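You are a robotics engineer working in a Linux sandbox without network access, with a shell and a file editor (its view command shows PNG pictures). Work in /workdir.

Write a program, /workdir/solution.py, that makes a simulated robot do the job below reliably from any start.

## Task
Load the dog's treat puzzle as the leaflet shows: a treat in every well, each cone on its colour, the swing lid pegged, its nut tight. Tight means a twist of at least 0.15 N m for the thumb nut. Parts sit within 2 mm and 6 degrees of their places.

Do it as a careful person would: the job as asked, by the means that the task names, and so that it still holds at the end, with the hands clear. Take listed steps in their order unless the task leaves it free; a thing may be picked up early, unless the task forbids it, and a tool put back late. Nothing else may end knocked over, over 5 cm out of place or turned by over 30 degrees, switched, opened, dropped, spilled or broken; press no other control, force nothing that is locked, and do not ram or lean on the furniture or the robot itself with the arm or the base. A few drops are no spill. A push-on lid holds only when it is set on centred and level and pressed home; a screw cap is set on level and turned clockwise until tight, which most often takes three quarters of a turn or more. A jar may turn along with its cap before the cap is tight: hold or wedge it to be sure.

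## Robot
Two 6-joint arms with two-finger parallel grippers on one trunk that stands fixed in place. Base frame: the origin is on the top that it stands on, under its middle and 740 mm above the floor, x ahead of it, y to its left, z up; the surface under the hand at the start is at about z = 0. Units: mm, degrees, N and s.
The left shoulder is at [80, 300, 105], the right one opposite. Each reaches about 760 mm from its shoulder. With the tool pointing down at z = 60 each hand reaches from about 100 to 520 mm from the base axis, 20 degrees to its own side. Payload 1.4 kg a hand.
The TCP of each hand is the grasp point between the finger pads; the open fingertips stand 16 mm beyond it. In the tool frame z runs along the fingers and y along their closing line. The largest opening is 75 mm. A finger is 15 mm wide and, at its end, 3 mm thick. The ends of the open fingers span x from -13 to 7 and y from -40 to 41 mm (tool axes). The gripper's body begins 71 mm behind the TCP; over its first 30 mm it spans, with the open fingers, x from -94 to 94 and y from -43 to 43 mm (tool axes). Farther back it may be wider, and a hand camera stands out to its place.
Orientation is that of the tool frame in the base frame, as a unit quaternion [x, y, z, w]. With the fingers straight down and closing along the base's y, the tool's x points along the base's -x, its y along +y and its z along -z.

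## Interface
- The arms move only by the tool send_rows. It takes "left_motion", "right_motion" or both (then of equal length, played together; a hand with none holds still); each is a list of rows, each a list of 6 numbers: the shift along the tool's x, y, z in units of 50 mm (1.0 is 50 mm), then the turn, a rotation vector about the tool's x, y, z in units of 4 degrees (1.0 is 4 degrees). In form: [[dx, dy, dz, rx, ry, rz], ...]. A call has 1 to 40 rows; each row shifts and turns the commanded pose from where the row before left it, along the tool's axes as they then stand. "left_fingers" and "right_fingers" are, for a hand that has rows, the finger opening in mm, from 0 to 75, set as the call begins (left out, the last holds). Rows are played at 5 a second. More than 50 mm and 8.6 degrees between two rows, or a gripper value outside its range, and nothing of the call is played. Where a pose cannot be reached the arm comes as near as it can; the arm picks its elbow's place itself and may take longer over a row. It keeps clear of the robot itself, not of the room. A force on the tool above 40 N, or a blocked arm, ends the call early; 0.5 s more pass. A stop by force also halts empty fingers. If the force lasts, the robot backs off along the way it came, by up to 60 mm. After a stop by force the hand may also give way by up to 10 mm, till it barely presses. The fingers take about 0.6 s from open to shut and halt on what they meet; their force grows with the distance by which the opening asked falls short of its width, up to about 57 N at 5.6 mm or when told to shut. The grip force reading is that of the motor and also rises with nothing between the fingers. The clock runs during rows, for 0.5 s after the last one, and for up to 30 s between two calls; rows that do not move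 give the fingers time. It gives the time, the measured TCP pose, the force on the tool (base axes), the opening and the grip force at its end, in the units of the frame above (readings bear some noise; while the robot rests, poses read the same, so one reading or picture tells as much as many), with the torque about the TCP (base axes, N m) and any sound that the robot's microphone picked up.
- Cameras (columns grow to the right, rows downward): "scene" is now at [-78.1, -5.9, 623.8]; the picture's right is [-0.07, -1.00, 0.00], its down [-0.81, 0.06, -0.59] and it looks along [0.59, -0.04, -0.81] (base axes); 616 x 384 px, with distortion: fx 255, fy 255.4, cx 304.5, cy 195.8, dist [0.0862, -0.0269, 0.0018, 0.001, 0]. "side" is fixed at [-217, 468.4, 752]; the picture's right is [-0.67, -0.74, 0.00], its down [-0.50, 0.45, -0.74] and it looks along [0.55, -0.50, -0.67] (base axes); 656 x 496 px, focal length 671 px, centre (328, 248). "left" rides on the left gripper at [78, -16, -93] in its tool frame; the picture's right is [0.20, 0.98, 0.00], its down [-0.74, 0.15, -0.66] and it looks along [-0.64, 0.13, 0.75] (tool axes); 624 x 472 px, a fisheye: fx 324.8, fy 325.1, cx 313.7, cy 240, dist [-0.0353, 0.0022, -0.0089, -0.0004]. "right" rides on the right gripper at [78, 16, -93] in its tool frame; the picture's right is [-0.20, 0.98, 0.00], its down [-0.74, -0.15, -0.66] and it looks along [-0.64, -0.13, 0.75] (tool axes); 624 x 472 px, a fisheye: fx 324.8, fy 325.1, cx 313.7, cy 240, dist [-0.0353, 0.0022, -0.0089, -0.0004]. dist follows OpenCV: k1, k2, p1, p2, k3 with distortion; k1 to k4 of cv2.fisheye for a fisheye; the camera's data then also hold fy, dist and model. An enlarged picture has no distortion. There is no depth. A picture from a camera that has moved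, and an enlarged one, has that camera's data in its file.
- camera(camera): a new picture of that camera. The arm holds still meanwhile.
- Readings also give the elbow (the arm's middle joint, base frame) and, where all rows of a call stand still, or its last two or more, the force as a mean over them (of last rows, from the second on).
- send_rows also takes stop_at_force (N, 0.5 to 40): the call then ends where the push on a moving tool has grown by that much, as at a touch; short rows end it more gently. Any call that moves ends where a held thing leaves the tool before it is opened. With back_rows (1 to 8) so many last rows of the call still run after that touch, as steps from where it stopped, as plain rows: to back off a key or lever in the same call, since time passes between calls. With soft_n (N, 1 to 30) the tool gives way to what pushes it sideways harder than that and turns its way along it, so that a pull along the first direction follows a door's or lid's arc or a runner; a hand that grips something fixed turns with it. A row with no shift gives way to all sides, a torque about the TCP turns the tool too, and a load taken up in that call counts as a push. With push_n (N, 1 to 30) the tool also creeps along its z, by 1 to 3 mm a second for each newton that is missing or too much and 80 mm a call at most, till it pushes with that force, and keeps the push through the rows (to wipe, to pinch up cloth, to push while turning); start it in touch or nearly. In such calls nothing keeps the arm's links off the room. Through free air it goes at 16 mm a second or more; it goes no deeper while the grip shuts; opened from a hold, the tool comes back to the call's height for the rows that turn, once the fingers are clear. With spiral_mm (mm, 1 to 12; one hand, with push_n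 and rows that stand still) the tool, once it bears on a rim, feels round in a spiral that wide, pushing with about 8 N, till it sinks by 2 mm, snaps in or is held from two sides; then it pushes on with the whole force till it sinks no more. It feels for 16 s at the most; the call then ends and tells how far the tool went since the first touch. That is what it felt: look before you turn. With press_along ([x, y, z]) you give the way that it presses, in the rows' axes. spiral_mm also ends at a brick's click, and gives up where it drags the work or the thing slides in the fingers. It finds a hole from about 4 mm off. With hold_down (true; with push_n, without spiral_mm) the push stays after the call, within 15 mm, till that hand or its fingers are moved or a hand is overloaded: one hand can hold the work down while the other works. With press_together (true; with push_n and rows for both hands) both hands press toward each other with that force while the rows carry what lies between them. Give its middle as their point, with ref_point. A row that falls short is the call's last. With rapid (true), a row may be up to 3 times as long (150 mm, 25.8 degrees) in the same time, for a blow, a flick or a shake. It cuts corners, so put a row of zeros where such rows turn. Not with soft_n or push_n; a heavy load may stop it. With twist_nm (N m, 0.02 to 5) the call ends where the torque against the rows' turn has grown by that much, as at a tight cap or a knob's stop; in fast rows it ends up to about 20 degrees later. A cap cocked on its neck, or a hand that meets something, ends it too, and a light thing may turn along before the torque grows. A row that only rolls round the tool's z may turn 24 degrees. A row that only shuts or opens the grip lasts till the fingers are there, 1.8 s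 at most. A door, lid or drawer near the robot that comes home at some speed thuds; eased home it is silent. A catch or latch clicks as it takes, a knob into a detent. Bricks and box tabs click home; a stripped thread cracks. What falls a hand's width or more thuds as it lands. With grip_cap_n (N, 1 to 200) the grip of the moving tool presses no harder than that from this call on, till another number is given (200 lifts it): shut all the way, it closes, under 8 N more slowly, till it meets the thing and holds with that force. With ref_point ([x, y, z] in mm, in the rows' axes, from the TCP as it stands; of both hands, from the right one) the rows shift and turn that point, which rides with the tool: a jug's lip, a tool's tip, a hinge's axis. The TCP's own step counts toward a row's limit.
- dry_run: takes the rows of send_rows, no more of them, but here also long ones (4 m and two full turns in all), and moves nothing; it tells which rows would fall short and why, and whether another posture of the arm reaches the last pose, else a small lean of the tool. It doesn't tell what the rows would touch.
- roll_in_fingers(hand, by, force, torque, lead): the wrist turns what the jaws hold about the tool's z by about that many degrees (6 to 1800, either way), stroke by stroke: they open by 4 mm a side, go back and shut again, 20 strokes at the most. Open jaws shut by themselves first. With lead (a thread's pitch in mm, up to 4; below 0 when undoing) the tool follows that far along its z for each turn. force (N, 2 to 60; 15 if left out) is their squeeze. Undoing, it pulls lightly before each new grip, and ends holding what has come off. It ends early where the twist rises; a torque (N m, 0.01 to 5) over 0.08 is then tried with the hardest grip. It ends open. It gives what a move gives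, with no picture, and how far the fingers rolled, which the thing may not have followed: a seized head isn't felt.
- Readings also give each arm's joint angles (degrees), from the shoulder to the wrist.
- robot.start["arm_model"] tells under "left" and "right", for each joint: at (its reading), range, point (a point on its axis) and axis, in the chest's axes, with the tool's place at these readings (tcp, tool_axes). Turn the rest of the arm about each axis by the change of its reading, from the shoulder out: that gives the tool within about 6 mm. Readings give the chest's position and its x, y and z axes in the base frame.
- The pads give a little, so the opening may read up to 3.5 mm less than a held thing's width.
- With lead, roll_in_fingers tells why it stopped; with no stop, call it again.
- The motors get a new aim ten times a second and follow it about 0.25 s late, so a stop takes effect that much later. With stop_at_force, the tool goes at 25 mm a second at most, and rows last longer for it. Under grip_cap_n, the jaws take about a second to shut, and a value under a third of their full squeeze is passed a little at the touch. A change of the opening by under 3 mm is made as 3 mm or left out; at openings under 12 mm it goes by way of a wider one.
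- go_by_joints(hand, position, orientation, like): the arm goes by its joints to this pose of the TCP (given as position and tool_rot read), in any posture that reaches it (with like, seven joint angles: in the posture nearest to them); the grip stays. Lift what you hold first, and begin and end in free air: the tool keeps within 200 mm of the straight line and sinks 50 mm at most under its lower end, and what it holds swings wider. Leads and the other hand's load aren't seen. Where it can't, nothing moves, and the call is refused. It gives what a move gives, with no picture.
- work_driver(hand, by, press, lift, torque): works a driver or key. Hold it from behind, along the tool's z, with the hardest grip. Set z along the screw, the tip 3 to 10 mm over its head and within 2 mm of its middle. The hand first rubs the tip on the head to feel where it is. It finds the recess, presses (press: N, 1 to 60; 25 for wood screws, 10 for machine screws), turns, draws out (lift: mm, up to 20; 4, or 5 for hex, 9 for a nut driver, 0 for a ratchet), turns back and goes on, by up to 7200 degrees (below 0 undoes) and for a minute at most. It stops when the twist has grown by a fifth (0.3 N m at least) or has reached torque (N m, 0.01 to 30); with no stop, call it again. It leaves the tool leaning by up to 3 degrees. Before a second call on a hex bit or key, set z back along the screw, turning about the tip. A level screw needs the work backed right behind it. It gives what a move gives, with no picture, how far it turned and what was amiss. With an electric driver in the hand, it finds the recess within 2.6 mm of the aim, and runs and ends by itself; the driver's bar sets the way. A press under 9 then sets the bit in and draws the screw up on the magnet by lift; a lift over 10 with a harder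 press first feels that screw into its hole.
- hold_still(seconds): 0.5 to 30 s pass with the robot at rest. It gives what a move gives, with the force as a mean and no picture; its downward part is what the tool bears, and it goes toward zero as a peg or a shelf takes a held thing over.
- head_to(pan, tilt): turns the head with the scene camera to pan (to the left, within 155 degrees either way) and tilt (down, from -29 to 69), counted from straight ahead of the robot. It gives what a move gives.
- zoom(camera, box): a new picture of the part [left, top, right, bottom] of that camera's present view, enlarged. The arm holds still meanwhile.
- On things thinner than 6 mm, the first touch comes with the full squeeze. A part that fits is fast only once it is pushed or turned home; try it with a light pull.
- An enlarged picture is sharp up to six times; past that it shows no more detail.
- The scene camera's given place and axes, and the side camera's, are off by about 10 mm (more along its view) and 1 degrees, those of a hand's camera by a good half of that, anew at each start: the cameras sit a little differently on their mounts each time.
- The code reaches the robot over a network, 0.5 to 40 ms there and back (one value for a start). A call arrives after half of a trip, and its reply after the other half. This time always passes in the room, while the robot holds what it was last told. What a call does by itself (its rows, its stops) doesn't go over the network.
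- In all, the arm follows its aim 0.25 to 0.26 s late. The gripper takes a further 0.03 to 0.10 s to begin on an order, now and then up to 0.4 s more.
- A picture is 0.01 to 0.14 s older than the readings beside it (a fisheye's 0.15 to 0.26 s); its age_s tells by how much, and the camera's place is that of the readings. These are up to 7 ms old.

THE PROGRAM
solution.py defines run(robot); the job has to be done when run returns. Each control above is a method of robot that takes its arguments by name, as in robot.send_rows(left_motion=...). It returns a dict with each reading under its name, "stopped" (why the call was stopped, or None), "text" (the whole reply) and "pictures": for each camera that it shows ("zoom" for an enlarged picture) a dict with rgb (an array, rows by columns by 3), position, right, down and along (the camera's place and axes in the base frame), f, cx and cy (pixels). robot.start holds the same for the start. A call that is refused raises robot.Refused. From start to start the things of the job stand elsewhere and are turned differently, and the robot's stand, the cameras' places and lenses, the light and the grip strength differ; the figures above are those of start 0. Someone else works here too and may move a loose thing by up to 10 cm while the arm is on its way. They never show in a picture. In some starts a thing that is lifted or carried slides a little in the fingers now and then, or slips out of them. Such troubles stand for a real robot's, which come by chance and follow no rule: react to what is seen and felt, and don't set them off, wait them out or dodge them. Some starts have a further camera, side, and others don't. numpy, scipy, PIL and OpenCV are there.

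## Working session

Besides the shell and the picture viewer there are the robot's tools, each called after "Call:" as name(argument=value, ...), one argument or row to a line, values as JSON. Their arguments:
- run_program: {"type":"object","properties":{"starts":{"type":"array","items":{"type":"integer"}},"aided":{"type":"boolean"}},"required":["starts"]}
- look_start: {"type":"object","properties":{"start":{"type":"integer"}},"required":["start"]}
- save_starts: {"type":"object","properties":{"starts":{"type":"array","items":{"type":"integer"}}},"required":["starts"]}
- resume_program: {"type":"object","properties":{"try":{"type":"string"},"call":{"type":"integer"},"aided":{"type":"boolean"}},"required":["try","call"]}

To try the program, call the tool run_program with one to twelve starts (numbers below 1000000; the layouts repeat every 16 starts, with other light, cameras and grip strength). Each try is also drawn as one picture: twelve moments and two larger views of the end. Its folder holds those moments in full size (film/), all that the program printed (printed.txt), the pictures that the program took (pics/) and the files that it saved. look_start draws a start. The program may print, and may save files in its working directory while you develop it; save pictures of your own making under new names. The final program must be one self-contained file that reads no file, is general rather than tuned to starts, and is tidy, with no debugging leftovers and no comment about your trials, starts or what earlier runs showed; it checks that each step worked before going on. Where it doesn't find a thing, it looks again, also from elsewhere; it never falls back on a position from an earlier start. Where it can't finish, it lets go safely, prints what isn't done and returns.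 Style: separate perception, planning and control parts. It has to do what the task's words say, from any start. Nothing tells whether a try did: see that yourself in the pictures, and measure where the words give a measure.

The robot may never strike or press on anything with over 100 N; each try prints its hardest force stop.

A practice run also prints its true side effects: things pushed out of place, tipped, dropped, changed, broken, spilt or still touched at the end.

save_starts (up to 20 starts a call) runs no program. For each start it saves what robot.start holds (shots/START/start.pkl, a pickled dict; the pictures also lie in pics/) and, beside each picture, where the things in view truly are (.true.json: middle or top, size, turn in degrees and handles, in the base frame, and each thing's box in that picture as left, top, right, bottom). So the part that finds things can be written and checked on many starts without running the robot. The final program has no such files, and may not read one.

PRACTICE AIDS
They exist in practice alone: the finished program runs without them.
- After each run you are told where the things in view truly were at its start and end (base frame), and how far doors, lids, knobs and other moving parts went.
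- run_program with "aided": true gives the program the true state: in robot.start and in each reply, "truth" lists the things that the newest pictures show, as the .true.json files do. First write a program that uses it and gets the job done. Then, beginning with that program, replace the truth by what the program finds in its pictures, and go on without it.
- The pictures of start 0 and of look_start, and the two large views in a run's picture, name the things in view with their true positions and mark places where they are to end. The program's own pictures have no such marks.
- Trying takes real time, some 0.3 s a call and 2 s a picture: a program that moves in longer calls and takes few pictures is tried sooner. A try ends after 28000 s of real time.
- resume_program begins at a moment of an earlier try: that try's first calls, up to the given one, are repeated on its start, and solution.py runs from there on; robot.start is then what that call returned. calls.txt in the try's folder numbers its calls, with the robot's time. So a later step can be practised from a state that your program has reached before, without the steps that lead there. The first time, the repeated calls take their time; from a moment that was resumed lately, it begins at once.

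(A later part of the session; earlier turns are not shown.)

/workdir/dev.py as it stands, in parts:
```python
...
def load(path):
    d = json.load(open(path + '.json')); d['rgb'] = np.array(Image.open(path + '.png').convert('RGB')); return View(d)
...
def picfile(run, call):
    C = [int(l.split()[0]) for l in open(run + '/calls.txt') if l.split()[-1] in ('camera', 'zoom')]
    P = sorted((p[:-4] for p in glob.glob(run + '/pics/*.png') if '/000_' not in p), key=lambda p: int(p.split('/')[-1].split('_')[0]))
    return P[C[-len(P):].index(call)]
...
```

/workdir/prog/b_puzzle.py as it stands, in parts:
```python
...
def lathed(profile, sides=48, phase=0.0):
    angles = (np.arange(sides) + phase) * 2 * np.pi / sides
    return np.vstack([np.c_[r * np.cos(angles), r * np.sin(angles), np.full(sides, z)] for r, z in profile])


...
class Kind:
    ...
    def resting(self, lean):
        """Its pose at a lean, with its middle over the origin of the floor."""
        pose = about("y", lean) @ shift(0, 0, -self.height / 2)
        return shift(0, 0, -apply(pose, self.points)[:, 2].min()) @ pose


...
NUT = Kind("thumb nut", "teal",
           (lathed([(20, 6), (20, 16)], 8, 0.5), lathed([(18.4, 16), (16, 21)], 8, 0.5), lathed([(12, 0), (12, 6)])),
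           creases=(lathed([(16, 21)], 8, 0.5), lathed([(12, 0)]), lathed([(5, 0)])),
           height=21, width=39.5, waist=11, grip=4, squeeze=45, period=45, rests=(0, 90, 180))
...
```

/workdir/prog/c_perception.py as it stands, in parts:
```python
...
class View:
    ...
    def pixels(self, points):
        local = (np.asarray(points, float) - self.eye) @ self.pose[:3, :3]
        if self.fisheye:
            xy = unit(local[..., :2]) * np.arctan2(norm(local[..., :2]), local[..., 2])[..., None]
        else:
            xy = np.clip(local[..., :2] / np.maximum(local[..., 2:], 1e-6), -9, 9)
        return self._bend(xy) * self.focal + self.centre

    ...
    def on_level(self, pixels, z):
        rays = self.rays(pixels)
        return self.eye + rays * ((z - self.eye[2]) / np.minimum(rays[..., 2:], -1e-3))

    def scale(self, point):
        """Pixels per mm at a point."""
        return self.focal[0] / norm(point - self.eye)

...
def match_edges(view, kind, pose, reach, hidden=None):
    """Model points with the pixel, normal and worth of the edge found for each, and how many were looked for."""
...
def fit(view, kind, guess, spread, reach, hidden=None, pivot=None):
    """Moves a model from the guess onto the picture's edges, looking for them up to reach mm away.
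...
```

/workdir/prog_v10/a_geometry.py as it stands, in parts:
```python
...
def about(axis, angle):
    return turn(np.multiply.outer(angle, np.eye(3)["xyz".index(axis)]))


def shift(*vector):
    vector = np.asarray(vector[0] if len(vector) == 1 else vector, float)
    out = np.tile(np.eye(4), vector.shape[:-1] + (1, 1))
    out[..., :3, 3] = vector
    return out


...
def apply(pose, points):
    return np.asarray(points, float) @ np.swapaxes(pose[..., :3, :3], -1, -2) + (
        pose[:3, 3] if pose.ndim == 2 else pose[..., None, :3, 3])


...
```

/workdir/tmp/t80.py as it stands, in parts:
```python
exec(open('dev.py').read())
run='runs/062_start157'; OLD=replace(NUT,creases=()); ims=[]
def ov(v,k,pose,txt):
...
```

```bash
cd /workdir; cat prog/c_perception.py
```

```text
# ======================================================================================================================
# Perception
# ======================================================================================================================

# hue, its tolerance, the least saturation and the usual one
COLOURS = {"blue": (212, 16, 0.22, 0.55), "red": (2, 11, 0.33, 0.75), "yellow": (46, 11, 0.48, 0.85),
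           "green": (125, 32, 0.2, 0.62), "brown": (28, 8, 0.44, 0.6), "orange": (24, 9, 0.55, 0.87),
           "purple": (270, 28, 0.25, 0.62), "teal": (180, 14, 0.3, 0.78)}
CONTRASTS = {"red": (1, 0, -1), "yellow": (0.7, 0.3, -1), "green": (0, 1, -1)}
SAMPLE = 0.5        # pixels between the samples across an edge
MIRRORED = 0.45     # credit for an edge of the wrong colour, as a glossy flank mirrors what is around it

# How far a fit may stray from its guess: along x, y and z, and about them
UNKNOWN = (20, 20, 20, 4, 4, 10)
ON_LEVEL = (20, 20, 1.0, 0.15, 0.15, 10)
SEATED = (20, 20, 0.1, 0.05, 0.05, 30)
SQUARE = (20, 20, 1.5, 0.2, 0.2, 30)
LEANING = (20, 20, 4, 8, 8, 30)
GRIPPED = (1.5, 0.5, 1.0, 0.5, 1.0, 1.5)
SLID = (6, 1, 6, 2, 12, 4)


class View:
    """A picture with its lens and its camera's pose."""

    def __init__(self, picture):
        self.image = np.asarray(picture["rgb"], np.float32)
        self.focal = np.array([picture["f"], picture.get("fy", picture["f"])], float)
        self.centre = np.array([picture["cx"], picture["cy"]]) - 0.5
        self.fisheye = picture.get("model") == "fisheye"
        self.distortion = picture.get("dist")
        self.pose = pose_of([picture["right"], picture["down"], picture["along"]], picture["position"])
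        self.size = np.array(self.image.shape[1::-1])

    @property
    def eye(self):
        return self.pose[:3, 3]

    def _bend(self, xy):
        if self.distortion is None:
            return xy
        if self.fisheye:
            square = np.minimum(norm(xy), 1.45)[..., None] ** 2
            return xy * np.polyval([*self.distortion[3::-1], 1], square)
        k1, k2, p1, p2, k3 = self.distortion
        square = np.minimum(norm(xy) ** 2, 3)[..., None]
        return xy * np.polyval([k3, k2, k1, 1], square) + square * [p2, p1] + 2 * xy * (xy @ [p2, p1])[..., None]

    def pixels(self, points):
        local = (np.asarray(points, float) - self.eye) @ self.pose[:3, :3]
        if self.fisheye:
            xy = unit(local[..., :2]) * np.arctan2(norm(local[..., :2]), local[..., 2])[..., None]
        else:
            xy = np.clip(local[..., :2] / np.maximum(local[..., 2:], 1e-6), -9, 9)
        return self._bend(xy) * self.focal + self.centre

    def rays(self, pixels):
        bent = (np.asarray(pixels, float) - self.centre) / self.focal
        xy = bent.copy()
        for _ in range(15):
            xy += 0.8 * (bent - self._bend(xy))
        depth = np.ones_like(xy[..., :1])
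        if self.fisheye:
            xy, depth = unit(xy) * np.sin(norm(xy))[..., None], np.cos(norm(xy))[..., None]
        return unit(np.concatenate([xy, depth], -1)) @ self.pose[:3, :3].T

    def on_level(self, pixels, z):
        rays = self.rays(pixels)
        return self.eye + rays * ((z - self.eye[2]) / np.minimum(rays[..., 2:], -1e-3))

    def scale(self, point):
        """Pixels per mm at a point."""
        return self.focal[0] / norm(point - self.eye)

    def inside(self, pixels, border=5):
        return np.all((pixels > border) & (pixels < self.size - 1 - border), -1)

    def sample(self, pixels):
        at = pixels.astype(np.float32)
        return cv2.remap(self.image, at[..., 0], at[..., 1], cv2.INTER_LINEAR)

    def cover(self, solids, grow=0):
        """The mask of what convex solids cover, grown by so many pixels."""
        mask = np.zeros(self.image.shape[:2], np.uint8)
        for solid in solids:
            cv2.fillConvexPoly(mask, cv2.convexHull(np.round(self.pixels(solid)).astype(np.int32)), 1)
        return cv2.dilate(mask, np.ones((2 * grow + 1,) * 2, np.uint8)) > 0


def hsv(rgb):
    return np.moveaxis(cv2.cvtColor(np.asarray(rgb, np.float32) / 255, cv2.COLOR_RGB2HSV), -1, 0)


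def likeness(rgb, colour):
    """From 0 to 1, how much each pixel is of that colour."""
    hue, saturation, value = hsv(rgb)
    if colour == "black":
        return ramp(value, 0.36, 0.26) * ramp(value * saturation, 0.1, 0.06)
    middle, width, least, _ = COLOURS[colour]
    return (ramp(abs(wrap(hue - middle)), width + 3, width - 3) * ramp(saturation, least - 0.05, least + 0.05)
            * ramp(value, 0.04, 0.09))


# ---------------------------------------------------------------------------------------------- models fitted to edges

def ahead(rows, pixels):
    return np.roll(rows, -round(pixels / SAMPLE), axis=1)


def slope(rows):
    return gaussian_filter1d(rows, 0.85 / SAMPLE, axis=1, order=1) / SAMPLE


def outline_strength(rows, colour):
    """How steep and how credible an edge from the colour out to anything else is, along each row of pixels."""
    if colour == "black":
        steep, colourless = slope(rows).mean(2), ramp(np.ptp(ahead(rows, -3), axis=2), 30, 18)
        return steep, steep / (rows.mean(2) + 15) / 0.04, np.maximum(colourless, MIRRORED)
    hue, saturation, value = hsv(gaussian_filter1d(rows, 0.8 / SAMPLE, axis=1))
    middle, _, _, usual = COLOURS[colour]
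    off = abs(saturation * value / (value + 0.02) * np.exp(1j * np.radians(hue - middle)) / usual - 1)
    steep = norm(slope(rows))
    inner, outer = ahead(off, -2.5), ahead(off, 2.5)
    outermost = 0.4 + 0.6 * ramp(off[:, -4:].mean(1, keepdims=True) - outer, 0.3, 0.1)
    gate = ramp(outer - inner, 0.05, 0.2) * ramp(inner, 1.1, 0.85) * outermost
    return steep, steep / (rows.mean(2) + 25) / 0.04, np.maximum(gate, MIRRORED * (colour != "blue"))


def circle_strength(rows, colour, feature):
    """The same for an edge from a hole or a printed ring out to a top of the colour."""
    like = likeness(rows, colour)
    bright = rows[..., 2 if colour == "blue" else 0]
    if feature == "hole":
        steep, inner = slope(bright), like if colour == "blue" else np.ones_like(like)
    else:
        steep = -slope(rows @ np.float32(CONTRASTS[feature]))
        inner = np.maximum(likeness(rows, feature), 0.6 * (1 - like))
    return steep, steep / (ahead(bright, 2.5) + 10) / 0.05, ahead(like, 2.5) * ahead(inner, -2)


def crease_strength(rows):
    """The same for an edge between two faces of a part, of which either may be the brighter."""
    steep = norm(slope(rows))
    return steep, steep / (rows.mean(2) + 40) / 0.09, np.ones_like(steep)


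def find_edges(view, pixels, normals, reach, strength):
    """How far along each normal the best edge lies, and what it counts for: 0 if there is none."""
    steps = np.arange(-reach - 4, reach + 4.01, SAMPLE)
    line = pixels[:, None] + normals[:, None] * steps[:, None]
    across = normals[:, None, ::-1] * [-0.8, 0.8]
    steep, contrast, gate = strength(sum(view.sample(line + k * across) for k in (-1, 0, 1)) / 3)
    before, after = ahead(steep, -SAMPLE), ahead(steep, SAMPLE)
    score = np.minimum(contrast, 1 + 0.03 * contrast) * gate * ((steep >= before) & (steep > after))
    score = score * (abs(steps) <= reach) * (1 - 0.4 * abs(steps) / reach)
    best = np.arange(len(pixels)), score.argmax(1)
    peak = 0.5 * (before - after)[best] / np.minimum((before - 2 * steep + after)[best], -1e-6)
    worth = (score[best] > 0.3) * np.where(gate[best] == MIRRORED, 0.7, 1)
    return steps[best[1]] + SAMPLE * np.clip(peak, -1, 1), worth


def along_loop(corners, density):
    """Points on a closed polygon, each with a neighbour along it and one toward the inside."""
    loop = np.vstack([corners, corners[:1]])
    run = np.r_[0, np.cumsum(norm(np.diff(loop, axis=0)))]
    count = int(density * np.sqrt(run[-1]))
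    at = (np.arange(count) + 0.5) / count * run[-1]
    edge = np.searchsorted(run, at) - 1
    along = loop[edge + 1] - loop[edge]
    points = loop[edge] + along * ((at - run[edge]) / np.diff(run)[edge])[:, None]
    return np.stack([points, points + 0.1 * unit(along), points + 0.02 * (corners.mean(0) - points)])


def outline(view, pose, solids):
    """The same three sets of points for the outline of convex solids."""
    eye, corners = apply(inv(pose), view.eye), np.vstack(solids)
    forward = unit(np.clip(eye, corners.min(0), corners.max(0)) - eye)
    right = unit(np.cross(np.eye(3)[abs(forward).argmin()], forward))

    def flat(points):
        local = (points - eye) @ np.array([right, np.cross(forward, right), forward]).T
        return np.float32(1000 * local[:, :2] / np.maximum(local[:, 2:], 1))

    hulls = [solid[cv2.convexHull(flat(solid), returnPoints=False).ravel()] for solid in solids]
    out = []
    for hull in hulls:
        points = along_loop(hull, 11)
        free = np.ones(points.shape[1], bool)
        for other in (flat(other) for other in hulls if other is not hull):
            free &= [cv2.pointPolygonTest(other, point.tolist(), True) < -2 for point in flat(points[0])]
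        out.append(points[:, free])
    return np.concatenate(out, 1)


def circle(x, y, z, radius):
    """The same for a circle; with a radius below 0 its outside counts as the inside."""
    out = lathed([(1, 0)], int(20 + abs(radius)))
    points = out * abs(radius) + [x, y, z]
    return np.stack([points, points + 0.1 * np.cross(UP, out), points - 0.1 * np.sign(radius) * out])


def match_edges(view, kind, pose, reach, hidden=None):
    """Model points with the pixel, normal and worth of the edge found for each, and how many were looked for."""
    groups = [(circle(*where), partial(circle_strength, colour=kind.colour, feature=feature))
              for *where, feature in kind.circles]
    above = apply(inv(pose), view.eye)[2] > kind.height / 2
    groups += [(along_loop(loop, 4), crease_strength) for loop in kind.creases if (loop[0, 2] > 0) == above]
    if kind.solids:
        groups.append((outline(view, pose, kind.solids), partial(outline_strength, colour=kind.colour)))
    found, sought = [np.zeros((0, 8))], 0
    for points, strength in groups:
        pixels, along, inward = view.pixels(apply(pose, points))
        normals = unit((along - pixels)[:, ::-1] * [1, -1])
        normals *= np.sign(np.sum(normals * (pixels - inward), 1))[:, None]
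        seen = view.inside(pixels)
        if hidden is not None:
            seen[seen] = ~hidden[tuple(np.round(pixels[seen]).astype(int).T[::-1])]
        if seen.any():
            offset, worth = find_edges(view, pixels[seen], normals[seen], reach, strength)
            edges = pixels[seen] + offset[:, None] * normals[seen]
            found.append(np.c_[points[0, seen], edges, normals[seen], worth][worth > 0])
            sought += seen.sum()
    return np.vstack(found), sought


@dataclass
class Fit:
    pose: np.ndarray
    edges: float    # edge points that agree with the pose
    share: float    # their share of those looked for

    @property
    def merit(self):
        return self.share * np.sqrt(self.edges)


def fit(view, kind, guess, spread, reach, hidden=None, pivot=None):
    """Moves a model from the guess onto the picture's edges, looking for them up to reach mm away.

    The spreads hold for shifts along and turns about the axes of the pivot, by default the table's at its middle."""
    pivot = shift(Thing(kind, guess).middle) if pivot is None else pivot
    scale = view.scale(pivot[:3, 3])
    local, x = inv(pivot) @ guess, np.zeros(6)
    finest = max(2.5, 0.5 * scale)
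    widest = max(finest, reach * scale)
    for reach in np.geomspace(widest, finest, 3 + int(1.5 * np.log2(widest / finest))):
        found, sought = match_edges(view, kind, pivot @ nudge(x) @ local, reach, hidden)

        def misses(x):
            expected = view.pixels(apply(pivot @ nudge(x) @ local, found[:, :3]))
            return np.sum((expected - found[:, 3:5]) * found[:, 5:7], 1)

        x, left = solve(misses, spread, scale=0.4 * reach, start=x, rounds=4)
    edges = found[abs(left) < max(0.8, 0.25 * scale), 7].sum()
    return Fit(pivot @ nudge(x) @ local, edges, edges / max(sought, 1))


def best_fit(view, kind, trials, hidden, pivot=None, least=0.55):
    """The pose from the best of the trials (guess, spread, reach); a later one has to be clearly better."""
    best = Fit(None, 0, 0.0)
    for trial in trials:
        result = fit(view, kind, *trial, hidden, pivot)
        best = result if result.merit > 1.1 * best.merit else best
        if best.share > 0.9 and best.edges >= 40:
            break
    return best.pose if best.share >= least and best.edges >= 25 else None


# ------------------------------------------------------------------------------------------------ searching the table

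class Plan:
    """A picture as seen from above on one level, within a box (x from, x to, y from, y to)."""
    CELL = 2.5

    def __init__(self, view, box, z):
        self.z = z
        self.x, self.y = np.meshgrid(np.arange(*box[:2], self.CELL), np.arange(*box[2:], self.CELL), indexing="ij")
        pixels = view.pixels(np.dstack([self.x, self.y, np.full_like(self.x, z)]))
        self.image, self.seen = view.sample(pixels), view.inside(pixels)

    def within(self, pose, size):
        return in_rectangle(np.dstack([self.x, self.y, self.x * 0]), pose, size)

    def search(self, layers, template, radius, yaws, allowed=True):
        """The pose at which template(u, v), one weight for each layer, scores best."""
        half = int(radius / self.CELL)
        grid = np.dstack(np.mgrid[-half:half + 1, -half:half + 1]) * self.CELL
        layers = [np.pad(np.float32(layer * self.seen), half) for layer in layers]
        best = None, -np.inf
        for yaw in yaws:
            weights = template(*np.moveaxis(grid @ about("z", yaw)[:2, :2], -1, 0))
            score = sum(cv2.matchTemplate(layer, np.float32(weight), cv2.TM_CCORR)
                        for layer, weight in zip(layers, weights))
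            at = np.unravel_index(np.where(allowed, score, -np.inf).argmax(), score.shape)
            if score[at] > best[1]:
                best = shift(self.x[at], self.y[at], self.z) @ about("z", yaw), score[at]
        return best[0]


def search_board(view, box):
    plan = Plan(view, box, BOARD_TOP)
    blue, brightness = likeness(plan.image, "blue"), plan.image[..., 2]
    holes = blue * ramp(brightness / (cv2.morphologyEx(brightness, cv2.MORPH_CLOSE, np.ones((17, 17))) + 1), 0.8, 0.55)
    saturation = np.ptp(plan.image, axis=2) / (plan.image.max(2) + 1)
    pale = (1 - blue) * ramp(plan.image[..., 0], 50, 90) * ramp(saturation, 0.5, 0.4)

    def template(u, v):
        top = (abs(u) < BOARD_SIZE[0] / 2) & (abs(v) < BOARD_SIZE[1] / 2)
        wells = sum(np.hypot(u - x, v - y) < WELL_RADIUS for x, y in WELLS)
        lid = (abs(u) < 110) & (abs(v - STUD[1]) < 22)
        return [0.15 * top, -0.25 * top, wells, 0.3 * lid,
                *(5.0 * (abs(np.hypot(u - x, v - y) - 25.5) < 3.5) for x, y in RINGS.values())]

    amid_blue = cv2.dilate(cv2.blur(blue, (3, 3)), np.ones((21, 21)))
    layers = [blue, pale, holes, *(amid_blue * likeness(plan.image, colour) for colour in ("orange", *RINGS))]
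    return plan.search([cv2.GaussianBlur(layer, (0, 0), 1) for layer in layers], template, 148, np.arange(0, 360, 6))


def search_furniture(view, box, board):
    """The middle of the leaflet's foot, its x pointing away from the robot, and the two trays."""
    plan = Plan(view, box, TRAY_RIM / 2)
    light = cv2.GaussianBlur(np.log(plan.image.mean(2) + 15), (0, 0), 0.7)
    along_x, along_y = np.gradient(light)
    clear = ~plan.within(board @ shift(0, 0, -BOARD_TOP), np.add(BOARD_SIZE, 30))
    busy = ramp(np.hypot(along_x, along_y), 0.01, 0.06) * clear
    ink = clear * ramp(cv2.morphologyEx(light, cv2.MORPH_BLACKHAT, np.ones((9, 9))), 0.1, 0.4)
    pictured = clear * likeness(plan.image, "blue")

    def sheet(u, v):
        wide = abs(v) < LEAFLET_WIDTH / 2
        return [10.0 * wide * (abs(u) < 3), wide * (u > 10) * (u < 150) - 1.0 * wide * (u < 0) * (u > -25),
                wide * (u > 15) * (u < 130) * 0.5 - 2.0 * wide * (u < 5) * (u > -100)]

    leaflet = plan.search([ramp(along_x, 0.005, 0.04) * clear, ink, pictured], sheet, 250, np.arange(-20, 21, 2),
                          (plan.x > board[0, 3]) & (abs(plan.y) < 400))
    busy *= ~plan.within(leaflet @ shift(250, 0, 0), (510, LEAFLET_WIDTH + 150))

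    def rim(u, v):
        out = np.maximum(abs(u) - TRAY_SIZE[0] / 2, abs(v) - TRAY_SIZE[1] / 2)
        return [1.0 * (abs(out + 2) < 4) - 0.5 * (abs(abs(out + 2) - 13) < 4)]

    trays = []
    for _ in range(2):
        trays.append(plan.search([busy], rim, 200, np.arange(0, 180, 2), (plan.x > 150) & (plan.x < 520)))
        busy *= ~plan.within(trays[-1], np.add(TRAY_SIZE, 10))
    return leaflet, trays


def centroid(polygon):
    moments = cv2.moments(polygon)
    return np.float32([moments["m10"], moments["m01"]]) / moments["m00"]


def explain_patch(view, kind, hull, fullness, floor):
    """(agreement, pose) for each way in which a part may rest within the hull of a patch, the likeliest first."""
    readings, spanned = [], cv2.contourArea(hull) + 1
    for lean in kind.rests:
        rest, points = kind.resting(lean), (kind if lean else kind.body).points
        footprint = view.on_level(hull[:, 0], floor + apply(rest, points)[:, 2].mean())
        (x, y), (length, width), yaw = cv2.minAreaRect(np.float32(footprint[:, :2]))
        for spin in range(0, 360, 30) if lean == 90 else [yaw if length > width else yaw + 90]:
            pose = shift(x, y, floor) @ about("z", spin) @ rest
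            expected = cv2.convexHull(np.float32(view.pixels(apply(pose, points))))
            overlap = cv2.intersectConvexConvex(expected + (centroid(hull) - centroid(expected)), hull)[0]
            agreement = overlap / (spanned + cv2.contourArea(expected) - overlap) * fullness
            seen, guessed = view.on_level([centroid(hull), centroid(expected)], floor + kind.waist)
            readings.append((agreement - 0.1 * bool(lean), shift(seen - guessed) @ pose))
    return sorted(readings, key=lambda reading: -reading[0])


def find_parts(view, kind, level):
    """For each patch with a kind's colour and size, the readings that may explain it.

    level(point) is the height of the floor there; a part stands on the first floor that the line of sight meets."""
    mask = np.uint8(likeness(cv2.GaussianBlur(view.image, (0, 0), 1), kind.colour) > 0.5)
    mask = cv2.morphologyEx(mask, cv2.MORPH_OPEN, np.ones((3, 3)))
    _, labels, patches, centres = cv2.connectedComponentsWithStats(mask)
    found = []
    for label, (left, top, wide, high, area) in enumerate(patches):
        if label == 0 or area < 25 or not view.inside(np.array([[left, top], [left + wide, top + high]]), 0).all():
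            continue
        rows, columns = np.nonzero(labels[top:top + high, left:left + wide] == label)
        hull = cv2.convexHull(np.float32(np.c_[columns + left, rows + top]))
        floor = next(z for z in FLOORS if level(view.on_level(centres[label], z + kind.waist)) >= z)
        if not 8 < np.ptp(view.on_level(hull[:, 0], floor + kind.waist), axis=0).max() < 2 * np.ptp(kind.points):
            continue
        readings = explain_patch(view, kind, hull, min(1, area / (cv2.contourArea(hull) + 1)), floor)
        if readings[0][0] > 0.4:
            found.append(readings)
    return found


def locate_board(view, guess, spread, hidden=False, cargo=()):
    """The board's pose, near the guess or else up to 150 mm from it; the cargo is the solids that stand on it."""
    def attempt(pose, reach, *finer):
        result = fit(view, BOARD, pose, spread, reach, view.cover([apply(pose, solid) for solid in cargo], 3) | hidden)
        return attempt(result.pose, *finer) if finer else result

    best = attempt(guess, 6)
    if best.share < 0.65 or best.edges < 80:
        x, y = guess[:2, 3]
        elsewhere = search_board(view, (x - 290, x + 290, y - 290, y + 290))
        results = best, attempt(best.pose, 3), attempt(elsewhere, 10, 3), attempt(elsewhere, 16, 8, 3)
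        best = max(results, key=lambda result: result.merit)
    return best.pose if best.share >= 0.45 and best.edges >= 60 else None


def locate_resting(view, kind, guesses, hidden):
    """A part that rests squarely in one of the guessed poses, or else leans on something."""
    if kind is NUT:
        guesses = [about_own_upright(guess, angle) for guess in guesses for angle in (0, 15, -15)]
    trials = [(guess, spread, kind.width / 4) for spread in (SQUARE, LEANING) for guess in guesses]
    return best_fit(view, kind.body if kind is PEG and lean_of(guesses[0]) < 30 else kind, trials, hidden, least=0.6)


def lifted(view, thing):
    """The pose of a thing that seems sunk into the table, moved up along the line of sight."""
    sight = view.eye - thing.middle
    return shift(sight / sight[2] * max(0, -apply(thing.pose, thing.kind.body.points)[:, 2].min())) @ thing.pose


def about_own_upright(pose, angle):
    return moved(pose, np.r_[np.zeros(5), angle])


def locate_held(view, kind, guess, pinch, hidden):
    """A part between the fingers; it may have slid along them or swung about the pinch."""
    slides = [(0, 0, 0), (0, 5, 0), (5, 0, 0), (-5, 0, 0), (0, 0, 14), (0, 0, -14)]
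    trials = [(pinch @ nudge([x, 0, z, 0, swing, 0]) @ inv(pinch) @ guess, SLID, 5) for x, z, swing in slides]
    return best_fit(view, kind, [(guess, GRIPPED, 2.5), *trials], hidden, pinch)


def locate_placed(view, place, board, hidden):
    """A part at or near its place, taken to be as low as its seat."""
    guesses = [place.pose(board) @ about("z", angle) for angle in ((0, 15, -15) if place.kind is NUT else [0])]
    return best_fit(view, place.kind.body, [(guess, SEATED, 5) for guess in guesses], hidden)


def well_is_filled(view, place, board):
    """Whether there is as much brown in a well as one treat on its floor shows, and none over its rim."""
    mouth, rim, around = (view.cover([apply(place.pose(board, 0), lathed([(WELL_RADIUS + more, 0)]))])
                          for more in (0, 1.5, 4.5))
    red, _, blue = np.moveaxis(cv2.GaussianBlur(view.image, (0, 0), 1), -1, 0)
    brown = red > 1.3 * blue + 5
    return 0.25 < brown[mouth].mean() < 0.61 and brown[around & ~rim].mean() < 0.05


def lid_offset(view, place, board, hidden):
    """How far the lid's hole is off a peg's place, as the lid may have swung aside."""
    guess = board @ shift(*STUD, 0)
    around = view.cover([apply(place.pose(board, LID.height), lathed([(17, 0)]))])
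    result = fit(view, replace(LID, solids=()), guess, (9, 9, 0.01, 0.01, 0.01, 0.01), 9, hidden | ~around)
    return gap(result.pose, guess)[:3] * (result.edges >= 10)


def find_fingertips(views, mount):
    """The pixels of the open fingertips, from pictures of one hand camera with different backgrounds."""
    brightest = np.max([cv2.GaussianBlur(view.image.max(2), (0, 0), 0.6) for view in views], 0)
    tool, fine, half = views[0].pose @ inv(mount), 4, 48
    tips = []
    for side in (-1, 1):
        guess, beyond = views[0].pixels(apply(tool, [[0, side * 38.5, 16], [0, side * 38.5, 17]]))
        outward, corner = unit(beyond - guess), np.round(guess).astype(int) - half
        patch = brightest[corner[1]:corner[1] + 2 * half, corner[0]:corner[0] + 2 * half]
        patch = cv2.resize(patch, None, fx=fine, fy=fine, interpolation=cv2.INTER_CUBIC)
        _, labels, sizes, _ = cv2.connectedComponentsWithStats(np.uint8(patch < np.percentile(patch, [4, 75]).mean()))
        finger = (np.argwhere(labels == 1 + sizes[1:, 4].argmax())[:, ::-1] + 0.5) / fine - 0.5 + corner
        end = np.sort(finger @ outward)[-6:].mean()
        middle = finger[finger @ outward > end - 3].mean(0)
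        tips.append(middle + outward * (end - middle @ outward))
    return np.array(tips)
```

```bash
cd /workdir; cat prog/f_lookout.py prog/g_job.py
```

```text
# ======================================================================================================================
# Looking: where perception and control together keep the map of the table up to date
# ======================================================================================================================

TABLE_BOX = (-60, 760, -640, 660)
BOARD_BOX = (40, 600, -400, 450)
TILES = [[[x, y, 0] for x in xs for y in ys]
         for xs in ((-30, 300), (220, 560)) for ys in ((-620, -130), (-240, 260), (150, 640))]


class Lookout:
    def __init__(self, body, table):
        self.body, self.table = body, table

    def get_bearings(self, first_view):
        """Brings both arms and the head's camera into one frame, by way of the board."""
        body, table = self.body, self.table
        table.feet = [model.base for model in body.models.values()]
        table.board = search_board(first_view, BOARD_BOX)
        table.leaflet, table.trays = search_furniture(first_view, TABLE_BOX, table.board)
        body.face_table()
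        seen = self.board_from_head()
        for _ in range(4):
            boards = [self.calibrate(body.use(side)) for side in body.arms]
            before, seen = seen, self.board_from_head()
            if norm(gap(seen, before)[[0, 1, 5]]) < 6:
                break
        else:
            raise Setback("the board does not stay still")
        table.board = between(*boards, 2)[0]
        for model, board in zip(body.models.values(), boards):
            model.stand = table.board @ inv(board) @ model.stand
        table.feet = [apply(model.stand, model.base) for model in body.models.values()]
        body.head_error = table.board @ inv(seen)
        table.leaflet, table.trays = search_furniture(body.look(), TABLE_BOX, table.board)

    def calibrate(self, arm):
        """Finds the errors of an arm and its camera from its latest looks at the board, once these agree."""
        table, sightings, views, poses = self.table, [], [], []
        for _ in range(4 * SIGHTINGS):
            poses = poses or list(plan_sightings(arm.model, arm.lens, arm.mount, table))
            pose = eased(arm.model, poses.pop()[None], arm.points)[0]
            try:
                arm.cross(pose, opening=WIDEST)
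                arm.settle(pose, within=10)
            except OutOfReach:
                continue
            view = arm.raw_look()
            views.append(view)
            seen = locate_board(view, table.board, UNKNOWN)
            if seen is None:
                continue
            if norm(gap(seen, table.board)[:2]) > 45:
                poses, sightings = [], []
            table.board = levelled(seen)
            sightings.append((arm.joints, view.pose, inv(view.pose) @ seen))
            if len(sightings) >= SIGHTINGS:
                tip_rays = view.rays(find_fingertips(views, arm.mount)) @ view.pose[:3, :3]
                board, misfit = arm.model.calibrate(sightings[-SIGHTINGS:], tip_rays)
                if misfit < 2:
                    return board
        raise Setback(f"the {arm.side} camera could not be calibrated on the board")

    # ------------------------------------------------------------------------------------------------ the whole table

    def board_from_head(self):
        self.body.park()
        for attempt in range(4):
            view = self.body.look()
            rough = search_board(view, BOARD_BOX) if attempt % 2 else self.table.board
            view = self.body.look(apply(rough, [[x, y, 0] for x in (-150, 150) for y in (-105, 105)]))
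            seen = locate_board(view, rough, UNKNOWN, cargo=self.table.cargo())
            if seen is not None:
                return seen
        raise Setback("the board is not in sight")

    def survey(self):
        """Maps the loose things anew."""
        self.table.board, self.table.loose = levelled(self.board_from_head()), []
        self.look_over_table()

    def search(self):
        """Looks for what the survey has missed: with the arms elsewhere, and with the hands' cameras."""
        self.body.park(15.0)
        self.look_over_table()
        for side in self.body.arms:
            arm = self.body.use(side)
            for pose in plan_search(arm.model):
                arm.cross(pose, opening=WIDEST)
                self.take_stock(arm.look())

    def look_over_table(self):
        self.take_stock(self.body.look(), [LID])
        for tile in TILES:
            self.take_stock(self.body.look(tile))

    def take_stock(self, view, kinds=PARTS):
        for kind in kinds:
            for readings in find_parts(view, kind, self.table.level):
                agreement, pose = readings[0]
                self.table.note(Thing(kind, pose, 12 * max(0.0, 0.75 - agreement)))

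    # ---------------------------------------------------------------------------------------------- from close at hand

    def see_board(self, arm):
        """A picture of the hand's camera and the board's pose in it."""
        view = arm.look()
        board = locate_board(view, self.table.board, ON_LEVEL, arm.hidden(view), self.table.cargo())
        if board is None:
            raise Setback("the board is not where it was")
        self.table.board = levelled(board)
        return view, board

    def find_thing(self, arm, thing):
        """Makes out how a thing lies that the map has only roughly."""
        view, kind = arm.look(), thing.kind
        guesses, within = [(0.6, thing.pose)], max(22, kind.width - 3)
        for readings in find_parts(view, kind, self.table.level):
            if apart(Thing(kind, readings[0][1]).middle, thing.middle) < within:
                guesses += [reading for lean in kind.rests
                            for reading in [r for r in readings if abs(lean_of(r[1]) - lean) < 1][:2]]
        guesses = [pose for _, pose in sorted(guesses, key=lambda reading: -reading[0])]
        view = view if kind is LID else arm.look(apply(guesses[0], kind.points))
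        self._update(thing, locate_resting(view, kind, guesses, arm.hidden(view)), within + 3)
        thing.pose = lifted(view, thing)

    def see_thing(self, arm, thing):
        """Measures the pose of a thing that lies just under the hand."""
        view = arm.look(None if thing.kind is LID else thing.points)
        self._update(thing, locate_resting(view, thing.kind, [thing.pose], arm.hidden(view)), 8)

    @staticmethod
    def _update(thing, pose, within):
        if pose is None or apart(Thing(thing.kind, pose).middle, thing.middle) > within:
            raise Setback(f"the {thing.kind.name} is not where it was seen")
        thing.pose = aligned(thing.kind, pose, thing.pose)

    def see_load(self, arm):
        """Measures how the part lies in the fingers."""
        kind = arm.held
        if not arm.holding():
            raise Setback(f"the {kind.name} has slipped out of the fingers")
        view = arm.look(None if kind is LID else apply(arm.pose @ arm.hold, kind.points))
        expected, hidden = arm.pose @ arm.hold, arm.hidden(view, load=False)
        if kind is PEG:     # a dark hole just beyond its tip would pass for more of the shank
            hidden |= view.cover([apply(self.table.board @ shift(*xy, LID.height), lathed([(9.5, 0)]))
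                                  for xy in PEG_HOLES])
        pose = locate_held(view, kind, expected, arm.pose @ shift(0, 0, FINGERTIP - BITE), hidden)
        if pose is None:
            raise Setback(f"the {kind.name} cannot be made out in the fingers")
        arm.hold = inv(arm.pose) @ aligned(kind, pose, expected)

    def see_place(self, arm, place):
        """The pose of a place at the level of the board, and how far its mouth is off that."""
        view, board = self.see_board(arm)
        aside = lid_offset(view, place, board, arm.hidden(view)) if place.kind is PEG else np.zeros(3)
        return place.pose(board, 0), aside

    def inspect(self, arm, place):
        """Whether the place, which the hand is above, holds its part as it should."""
        view, board = self.see_board(arm)
        kind, home = place.kind, place.pose(board)
        if kind is not LID:
            view = arm.look(apply(home, np.vstack([kind.body.points, kind.body.points + 12 * UP])))
        if kind is TREAT:
            return well_is_filled(view, place, board)
        pose = locate_placed(view, place, board, arm.hidden(view))
        return pose is not None and place.holds(aligned(kind, pose, home), board)


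# ======================================================================================================================
# The job
# ======================================================================================================================

HOVER = 4.5         # of a part over its place while the camera centres it
OVERSHOOT = 1.5     # by which the aim lies under a part's seat
FLEX = 1.2          # by which a hand that presses reads lower than it is
SPIRALS = (4, 5, 6)     # radii within which a part feels for its way in, one after the other
SNUG, TIGHT = 0.25, 0.6     # N m at which the nut has met the spacer, and to which it is then drawn up
SETBACKS = 12       # after which a step is given up


class Job:
    def __init__(self, robot):
        self.robot = robot
        self.troubles = Setback, robot.Refused, ValueError, cv2.error   # the last two: a picture with nothing to go by
        self.steps = leaflet_steps()
        self.table = Table(sum(self.steps, []))
        self.body = Body(robot, self.table)
        self.lookout = Lookout(self.body, self.table)

    # --------------------------------------------------------------------------------------------------------- taking

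    def choose_grasp(self, arm, move):
        """The tool's pose in the frame of the thing."""
        thing = move.thing
        options, cost = ways_to_take(arm.model, self.table, thing)
        purpose = f"take the {thing.kind.name}"
        return options[arm.choose(thing.pose @ options, cost + move.onward[:, None], purpose, partial(approach, thing))]

    def take(self, arm, move):
        """Takes the thing; False if it turns out to lie otherwise than the move was planned for."""
        thing, kind, lean = move.thing, move.thing.kind, lean_of(move.thing.pose)
        self.table.letdowns.append((arm.side, thing))
        plain = arm.model.radius(thing.middle) >= NEAR_FOOT and not thing.doubt
        look = thing.pose @ self.choose_grasp(arm, move) if plain else plan_look(arm.model, thing.middle)
        arm.cross(look, opening=kind.width + 2 * JAW_PLAY)
        self.lookout.find_thing(arm, thing)
        if abs(lean_of(thing.pose) - lean) > 30:
            return False
        grasp = self.choose_grasp(arm, move)
        arm.hover(approach(thing, thing.pose @ grasp), within=2)
        self.lookout.see_thing(arm, thing)
        tool = thing.pose @ grasp
        if arm.lower(tool, stage=12, way=-tool[:3, 2]) > 1.5 * HELD_UP:
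            self.table.snags.append(tool)
            raise Setback(f"the fingers met something beside the {kind.name}")
        hold = inv(arm.pose) @ thing.pose
        hold[1, 3] = -hold[1, 2] * kind.waist
        arm.grip(kind, hold)
        self.table.remove(thing)
        arm.rise(straight=40 if self.table.level(thing.middle) >= BOARD_TOP else 22)
        return True

    # -------------------------------------------------------------------------------------------------------- placing

    def choose_heading(self, arm, place):
        """How the load is to be turned at its place. The nut needs room to turn on from there."""
        turns = headings(place.kind)
        cost = rate_placing(arm.model, self.table, place, turns @ inv(arm.hold))
        if place.thread:
            cost = cost + sum(weight * np.isinf(np.roll(cost, steps)) for steps, weight in ((1, 4), (2, 1)))
        tools = place.pose(self.table.board, place.release) @ turns @ inv(arm.hold)
        return turns[arm.choose(tools, cost, f"bring the {place.kind.name} to its place")]

    def bring(self, arm, place):
        """Carries the load to just over the mouth of its place.

        Returns the tool's pose with the load at the level of the board, and how far the mouth is off that."""
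        for _ in range(3):
            heading, board, hold = self.choose_heading(arm, place), self.table.board, arm.hold
            arm.cross(place.pose(board, place.entry) @ heading @ inv(hold))
            self.lookout.see_load(arm)
            target, aside = self.lookout.see_place(arm, place)
            if norm(gap(self.table.board, board)) < 10 and norm(gap(arm.hold, hold)) < 6:
                break
        for attempt in range(7):
            aim = shift(aside + (place.entry + HOVER) * UP) @ target @ heading @ inv(arm.hold)
            miss = gap(aim @ arm.hold, arm.pose @ arm.hold)[:3]
            if attempt and norm(miss * [1, 1, 0.2]) < place.leeway + 0.1 * (attempt - 1):
                break
            if attempt == 0 or norm(miss) > 8:
                arm.hover(aim, within=1.2)
            else:
                arm.settle(aim, within=0.8)
            self.lookout.see_load(arm)
            target = place.pose(self.lookout.see_board(arm)[1], 0)
        return target @ heading @ inv(arm.hold), aside

    def insert(self, arm, place, tool, aside):
        """Lowers the load into its place, feeling for the way where it is held up."""
        depth = place.entry - place.release
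        if norm(aside) > 1.2:
            if arm.lower(shift(aside + (place.entry - 7) * UP) @ tool, free_to=7) > HELD_UP:
                raise Setback("the peg missed the hole in the lid")
            arm.line(shift((place.entry - 7) * UP) @ tool, step=2.0)
        home = shift(0, 0, place.release - OVERSHOOT) @ tool
        left, limit = arm.lower(home, free_to=depth + OVERSHOOT) - OVERSHOOT, min(depth / 2, 0.6 * HELD_UP)
        for radius in SPIRALS:
            if left > limit:
                arm.feel_in(radius)
                left = arm.lower(shift(*gap(arm.pose, home)[:2], 0) @ home, free_to=np.inf) - OVERSHOOT
                limit = min(depth / 2 - FLEX, HELD_UP)
        if left > limit or norm(gap(arm.pose, home)[:2]) > max(SPIRALS) + 1:
            raise Setback(f"the {place.kind.name} does not go into its place")

    def start_thread(self, arm, place):
        nut = place.pose(self.table.board)
        nut[:3, 3] = (arm.pose @ arm.hold)[:3, 3]
        stroke = plan_stroke(arm.model, self.table, place, inv(nut) @ arm.pose)
        if len(stroke):
            arm.twist(nut @ stroke, SNUG, swing=4.0)

    def put(self, arm, place):
        kind = place.kind
        for tries_left in (2, 1, 0):
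            try:
                tool, aside = self.bring(arm, place)
                if kind is not TREAT:
                    self.insert(arm, place, tool, aside)
                break
            except Setback:
                if not tries_left or not arm.holding():
                    raise
                self.withdraw(arm)
        try:
            if place.thread:
                self.start_thread(arm, place)
        finally:
            arm.let_go(NUT_PLAY if place.thread else 3.0)
        self.withdraw(arm)
        place.filled = self.lookout.inspect(arm, place)
        if not place.filled:
            raise Setback(f"the {kind.name} does not sit in its place")

    def tighten(self, place):
        """Screws the nut down stroke by stroke till it meets the spacer, and draws it up."""
        home = replace(place, seat=place.seat - place.thread, thread=0.0)
        side, stroke = plan_tightening(self.body.models, self.table, home)
        if len(stroke) < 5:
            raise Setback("no arm can turn the thumb nut")
        arm, above = self.body.use(side), shift(0, 0, place.thread + NUT.height + 4)
        arm.cross(above @ home.pose(self.table.board) @ stroke[0], opening=NUT.width + 2 * NUT_PLAY)
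        for _ in range(2):
            arm.hover(above @ home.pose(self.lookout.see_board(arm)[1]) @ stroke[0], within=1.5)
        if arm.lower(home.pose(self.table.board) @ stroke[0], stage=12) > HELD_UP:
            raise Setback("the fingers met something beside the thumb nut")
        for _ in range(0, int(360 * (place.thread / THREAD_PITCH + 2)), STROKE_STEP * (len(stroke) - 1)):
            nut = home.pose(self.lookout.see_board(arm)[1])
            arm.turn_back(nut @ stroke)
            arm.grip(NUT, inv(arm.pose) @ nut)
            try:
                tight = arm.twist(nut @ stroke, SNUG, swing=6.0) and arm.twist(nut @ stroke, TIGHT, swing=1.5)
            finally:
                arm.let_go(NUT_PLAY)
            if tight:
                break
        self.withdraw(arm)
        if not tight or not self.lookout.inspect(arm, home):
            raise Setback("the thumb nut is not tight")
        place.seat, place.thread = home.seat, home.thread

    @staticmethod
    def withdraw(arm):
        """Goes straight up till the hand and its load are free of whatever they may be in or around."""
        arm.rise(straight=np.clip(TRAVEL_HEIGHT - 5 - apply(arm.pose, arm.points)[:, 2].min(), 0, 45))

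    def set_down(self, arm, spots):
        """Sets the load down on the first of the spots that suits the arm."""
        kind = arm.held
        with suppress(Setback):
            self.lookout.see_load(arm)
        tools, cost = rate_setting_down(arm.model, self.table, kind, arm.hold, spots)
        tool = tools[arm.choose(tools, cost, f"set the {kind.name} down")]
        arm.hover(shift(0, 0, 14) @ tool, within=2)
        arm.lower(shift(0, 0, -OVERSHOOT) @ tool)
        self.table.loose.append(Thing(kind, arm.pose @ arm.hold))
        arm.let_go(3.0)
        self.withdraw(arm)

    # ------------------------------------------------------------------------------------------------------ the whole

    def advance(self, places):
        """Makes one move toward filling one of the places."""
        move = plan_move(self.body.models, self.table, places)
        if move is None or self.table.distrust(move.side, move.thing) > 4.5:
            self.lookout.search()
            move = plan_move(self.body.models, self.table, places)
        if move is None:
            raise Setback(f"no {places[0].kind.name} is in sight and in reach")
        arm = self.body.use(move.side)
        if not self.take(arm, move):
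            return
        if move.spot is None:
            self.put(arm, move.place)
        else:
            self.set_down(arm, [move.spot])

    def free_hands(self):
        for arm in self.body.arms.values():
            if arm.parked is None:
                arm.held = arm.held if arm.holding() else None
                self.withdraw(arm)
            if arm.held is not None:
                self.set_down(arm, free_spots(self.table, arm.held))

    def recover(self, places):
        """Empties the hands and looks at everything again: a part may have fallen into its place, or off it."""
        self.free_hands()
        self.lookout.survey()
        for place in places:
            thing, spot = self.table.thing_at(place), place.pose(self.table.board)
            if thing is not None or place.filled:
                arm = self.body.nearest_arm(spot[:3, 3])
                arm.cross(plan_look(arm.model, spot[:3, 3]), opening=WIDEST)
                place.filled = any(self.lookout.inspect(arm, replace(place, seat=place.seat - screwed))
                                   for screwed in np.arange(0, place.thread + 1, 3))
            if thing is not None:
                thing.pose = spot
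                if place.filled:
                    self.table.loose.remove(thing)

    def do_step(self, step):
        setbacks, troubled = 0, False
        while places := [place for place in step if not place.done]:
            try:
                if troubled:
                    self.recover(places)
                elif places[0].filled:
                    self.tighten(places[0])
                else:
                    self.advance(places)
                troubled = False
            except self.troubles as trouble:
                setbacks, troubled = setbacks + 1, True
                if setbacks >= SETBACKS + len(step) - len(places):
                    raise
                print(f"Looking again: {trouble}.")

    def prepare(self):
        for tries_left in (2, 1, 0):
            try:
                self.lookout.get_bearings(View(self.robot.start["pictures"]["scene"]))
                return self.lookout.survey()
            except self.troubles:
                if not tries_left:
                    raise

    def work(self):
        for step in self.steps:
            self.do_step(step)

    def leave(self):
        """Sets down what a hand still holds, if need be straight below it, and takes the hands out of the way."""
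        for arm in self.body.arms.values():
            if arm.held is not None:
                with suppress(*self.troubles):
                    self.free_hands()
            with suppress(*self.troubles):
                if arm.held is not None:
                    arm.lower(shift(0, 0, -apply(arm.pose, arm.points)[:, 2].min()) @ arm.pose)
                    arm.let_go(3.0)
                    self.withdraw(arm)
        with suppress(*self.troubles):
            self.body.park()

    def report(self):
        undone = [f"{place.kind.name} {'not tight' if place.filled else 'not in its place'}"
                  for place in self.table.places if not place.done]
        print("Not done: " + ", ".join(undone) + "." if undone else "The puzzle is loaded.")


def run(robot):
    job = Job(robot)
    try:
        job.prepare()
        job.work()
    except job.troubles as trouble:
        print(f"Giving up: {trouble}.")
    finally:
        job.leave()
        job.report()
```

```bash
cd /workdir; cat > tmp/t81.py <<'EOF'
exec(open('dev.py').read())
run='runs/062_start157'
for c in (465,479,486,539,543):
    v=load(picfile(run,c))
    mid=v.on_level(v.size/2,10 if c<500 else 75)
    R=[fit(v,NUT,shift(mid+[x,y,-10])@about('z',a)@NUT.resting(180),(20,20,8,4,4,15),10) for a in (0,15,30) for x,y in ((0,0),(6,0),(-6,0),(0,6),(0,-6))]
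    p=max(R,key=lambda f:f.merit).pose
    out=[]
    for name,radii in (('hole',np.arange(4.6,6.3,0.2)),('boss',np.arange(11.2,12.9,.2))):
        s=[]
        for r in radii:
            k=replace(NUT,solids=(),creases=(lathed([(r,0)]),))
            found,n=match_edges(v,k,p,3,None)
            e=v.pixels(apply(p,found[:,:3])); d=np.sum((e-found[:,3:5])*found[:,5:7],1)
            s.append((abs(d)<0.25*v.scale(mid)).sum()/n)
        print(c,name,radii[0],np.round(s,2))
EOF
PYTHONPATH=.:$PYTHONPATH python3 tmp/t81.py; cat dev.py; ls runs | tail -15
```

```text
465 hole 4.6 [0.1  0.   0.   0.91 1.   1.   0.   0.   0.  ]
465 boss 11.2 [0.   0.   0.   0.65 0.82 0.63 0.06 0.09 0.03]
479 hole 4.6 [0.   0.05 0.09 0.73 1.   1.   0.   0.   0.  ]
479 boss 11.2 [0.   0.   0.   0.85 0.97 0.69 0.06 0.03 0.06]
486 hole 4.6 [0.1  0.1  0.05 0.95 0.96 0.96 0.08 0.   0.  ]
486 boss 11.2 [0.   0.   0.09 0.76 0.85 0.83 0.09 0.11 0.14]
539 hole 4.6 [0.05 0.33 0.   0.68 1.   1.   0.   0.   0.  ]
539 boss 11.2 [0.   0.   0.   0.79 0.88 0.4  0.06 0.06 0.06]
543 hole 4.6 [0.19 0.1  0.27 0.86 1.   1.   0.   0.   0.04]
543 boss 11.2 [0.   0.   0.   0.53 0.62 0.54 0.14 0.09 0.17]
import zlib, glob, json, pickle, sys, time
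from PIL import Image
for _f in sorted(glob.glob('/workdir/prog/[a-z]_*.py')): exec(compile(open(_f).read(), _f, 'exec'))
np.set_printoptions(precision=2, suppress=True, linewidth=170)
def load(path):
    d = json.load(open(path + '.json')); d['rgb'] = np.array(Image.open(path + '.png').convert('RGB')); return View(d)
def dots(im, px, c, r=0):
    for p in np.reshape(px, (-1, 2)):
        if np.abs(p).max() < 5000: cv2.circle(im, tuple(np.round(p).astype(int).tolist()), r, c, -1)
def rect(T, size, n=40):
    t = np.linspace(-1, 1, n); o = np.ones(n)
    return apply(T, np.c_[np.r_[t, t, o, -o] * size[0] / 2, np.r_[o, -o, t, t] * size[1] / 2, np.zeros(4 * n)])
def sheet(ims, cols, name='tmp/m.png'):
    h = max(i.shape[0] for i in ims); w = max(i.shape[1] for i in ims); rows = -(-len(ims) // cols)
    out = np.zeros((rows * h, cols * w, 3), np.uint8)
    for k, i in enumerate(ims): out[k // cols * h:k // cols * h + i.shape[0], k % cols * w:k % cols * w + i.shape[1]] = i
    Image.fromarray(out).save(name)
NAMES = {'round dog treat': 'treat', 'locking peg': 'peg', 'spacer ring': 'spacer', 'red hiding cone': 'red cone', 'green hiding cone': 'green cone', 'yellow hiding cone': 'yellow cone'}
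KIND = {k.name: k for k in PARTS + (BOARD,)}
def fitview(run, f):
    v = load(picfile(run, f['call'])); v.pose = f['cam']; return v
def picfile(run, call):
    C = [int(l.split()[0]) for l in open(run + '/calls.txt') if l.split()[-1] in ('camera', 'zoom')]
    P = sorted((p[:-4] for p in glob.glob(run + '/pics/*.png') if '/000_' not in p), key=lambda p: int(p.split('/')[-1].split('_')[0]))
    return P[C[-len(P):].index(call)]
def fithidden(v, f): return None if f['hidden'] is None else np.unpackbits(np.frombuffer(zlib.decompress(f['hidden']),np.uint8))[:v.size.prod()].reshape(v.size[::-1]) > 0
def overlay(run, f, size=400, pose=None, crop=True):
    v = fitview(run, f); k = KIND[f['kind']]; k = replace(k, solids=k.solids[:f.get('nsolids', 9)]); pose = f['pose'] if pose is None else pose; hid = fithidden(v, f)
    pts = [circle(*c[:4])[0] for c in k.circles] + ([outline(v, pose, k.solids)[0]] if k.solids else [])
    px = v.pixels(apply(pose, np.vstack(pts))); im = np.clip(255 * (v.image / 255) ** .8, 0, 255).astype(np.uint8)
    c = np.clip((px.min(0) + px.max(0)) / 2, 0, v.size); h = min(max(np.ptp(px, axis=0).max() * .85, 30), 312) if crop else 312
    if not crop: c = v.size / 2
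    s = size / (2 * h); M = np.float32([[s, 0, size / 2 - s * c[0]], [0, s, size / 2 - s * c[1]]])
    im = cv2.warpAffine(im, M, (size, size), flags=cv2.INTER_CUBIC)
    if hid is not None:
        m = cv2.warpAffine(np.uint8(hid), M, (size, size)); im[(m > 0) & (cv2.erode(m, np.ones((3, 3))) == 0)] = (90, 90, 0)
    found, n = match_edges(v, k, pose, 3, hid)
    dots(im, (px - c) * s + size / 2, (255, 255, 255)); dots(im, (found[:, 3:5] - c) * s + size / 2, (0, 255, 0), 1)
    cv2.putText(im, '%d %s %.2f' % (f['call'], f['kind'], f['share']), (4, 14), 0, .45, (255, 255, 0), 1); return im
def fits(run): return pickle.load(open(run + '/fits.pkl', 'rb'))
def show(run, calls, cols=4, size=380, kind=None, crop=True):
    F = fits(run); ims = []
    for c in calls:
        c_f = [f for f in F if f['call'] == c and (kind is None or f['kind'] == kind)]
        c_f = [f for f in c_f if f['kind'] == c_f[-1]['kind']]
        ims.append(overlay(run, max(c_f, key=lambda f: f['share'] * f['edges']), size, crop=crop))
    sheet(ims, cols)
import io
def ck(run, n):
    class R: Refused = RuntimeError
    class In(pickle.Unpickler):
        def persistent_load(s, p): return KIND[p[1]] if p[0] == 'kind' else R() if p[0] == 'robot' else globals()[p[1]] if p[0] == 'class' else np.zeros(p[1], np.float32)
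    job = In(open("runs/%s/ck_%d.pkl" % (run, n), "rb")).load()[0]
    for m in job.body.models.values(): m.outward = np.sign(m.base[1])
    return job
def cks(run): return sorted(int(p.split('_')[-1][:-4]) for p in glob.glob('runs/%s/ck_*.pkl' % run))
058_start95
059_start113
061_start113
062_start100
062_start101
062_start110
062_start111
062_start114
062_start122
062_start124
062_start129
062_start153
062_start157
062_start167
062_start99
```

Call:
save_starts(
  starts=[157],
)

```text
shots/157: start.pkl, pics/000_scene.true.json, pics/000_right.true.json, pics/000_left.true.json, pics/000_side.true.json
```

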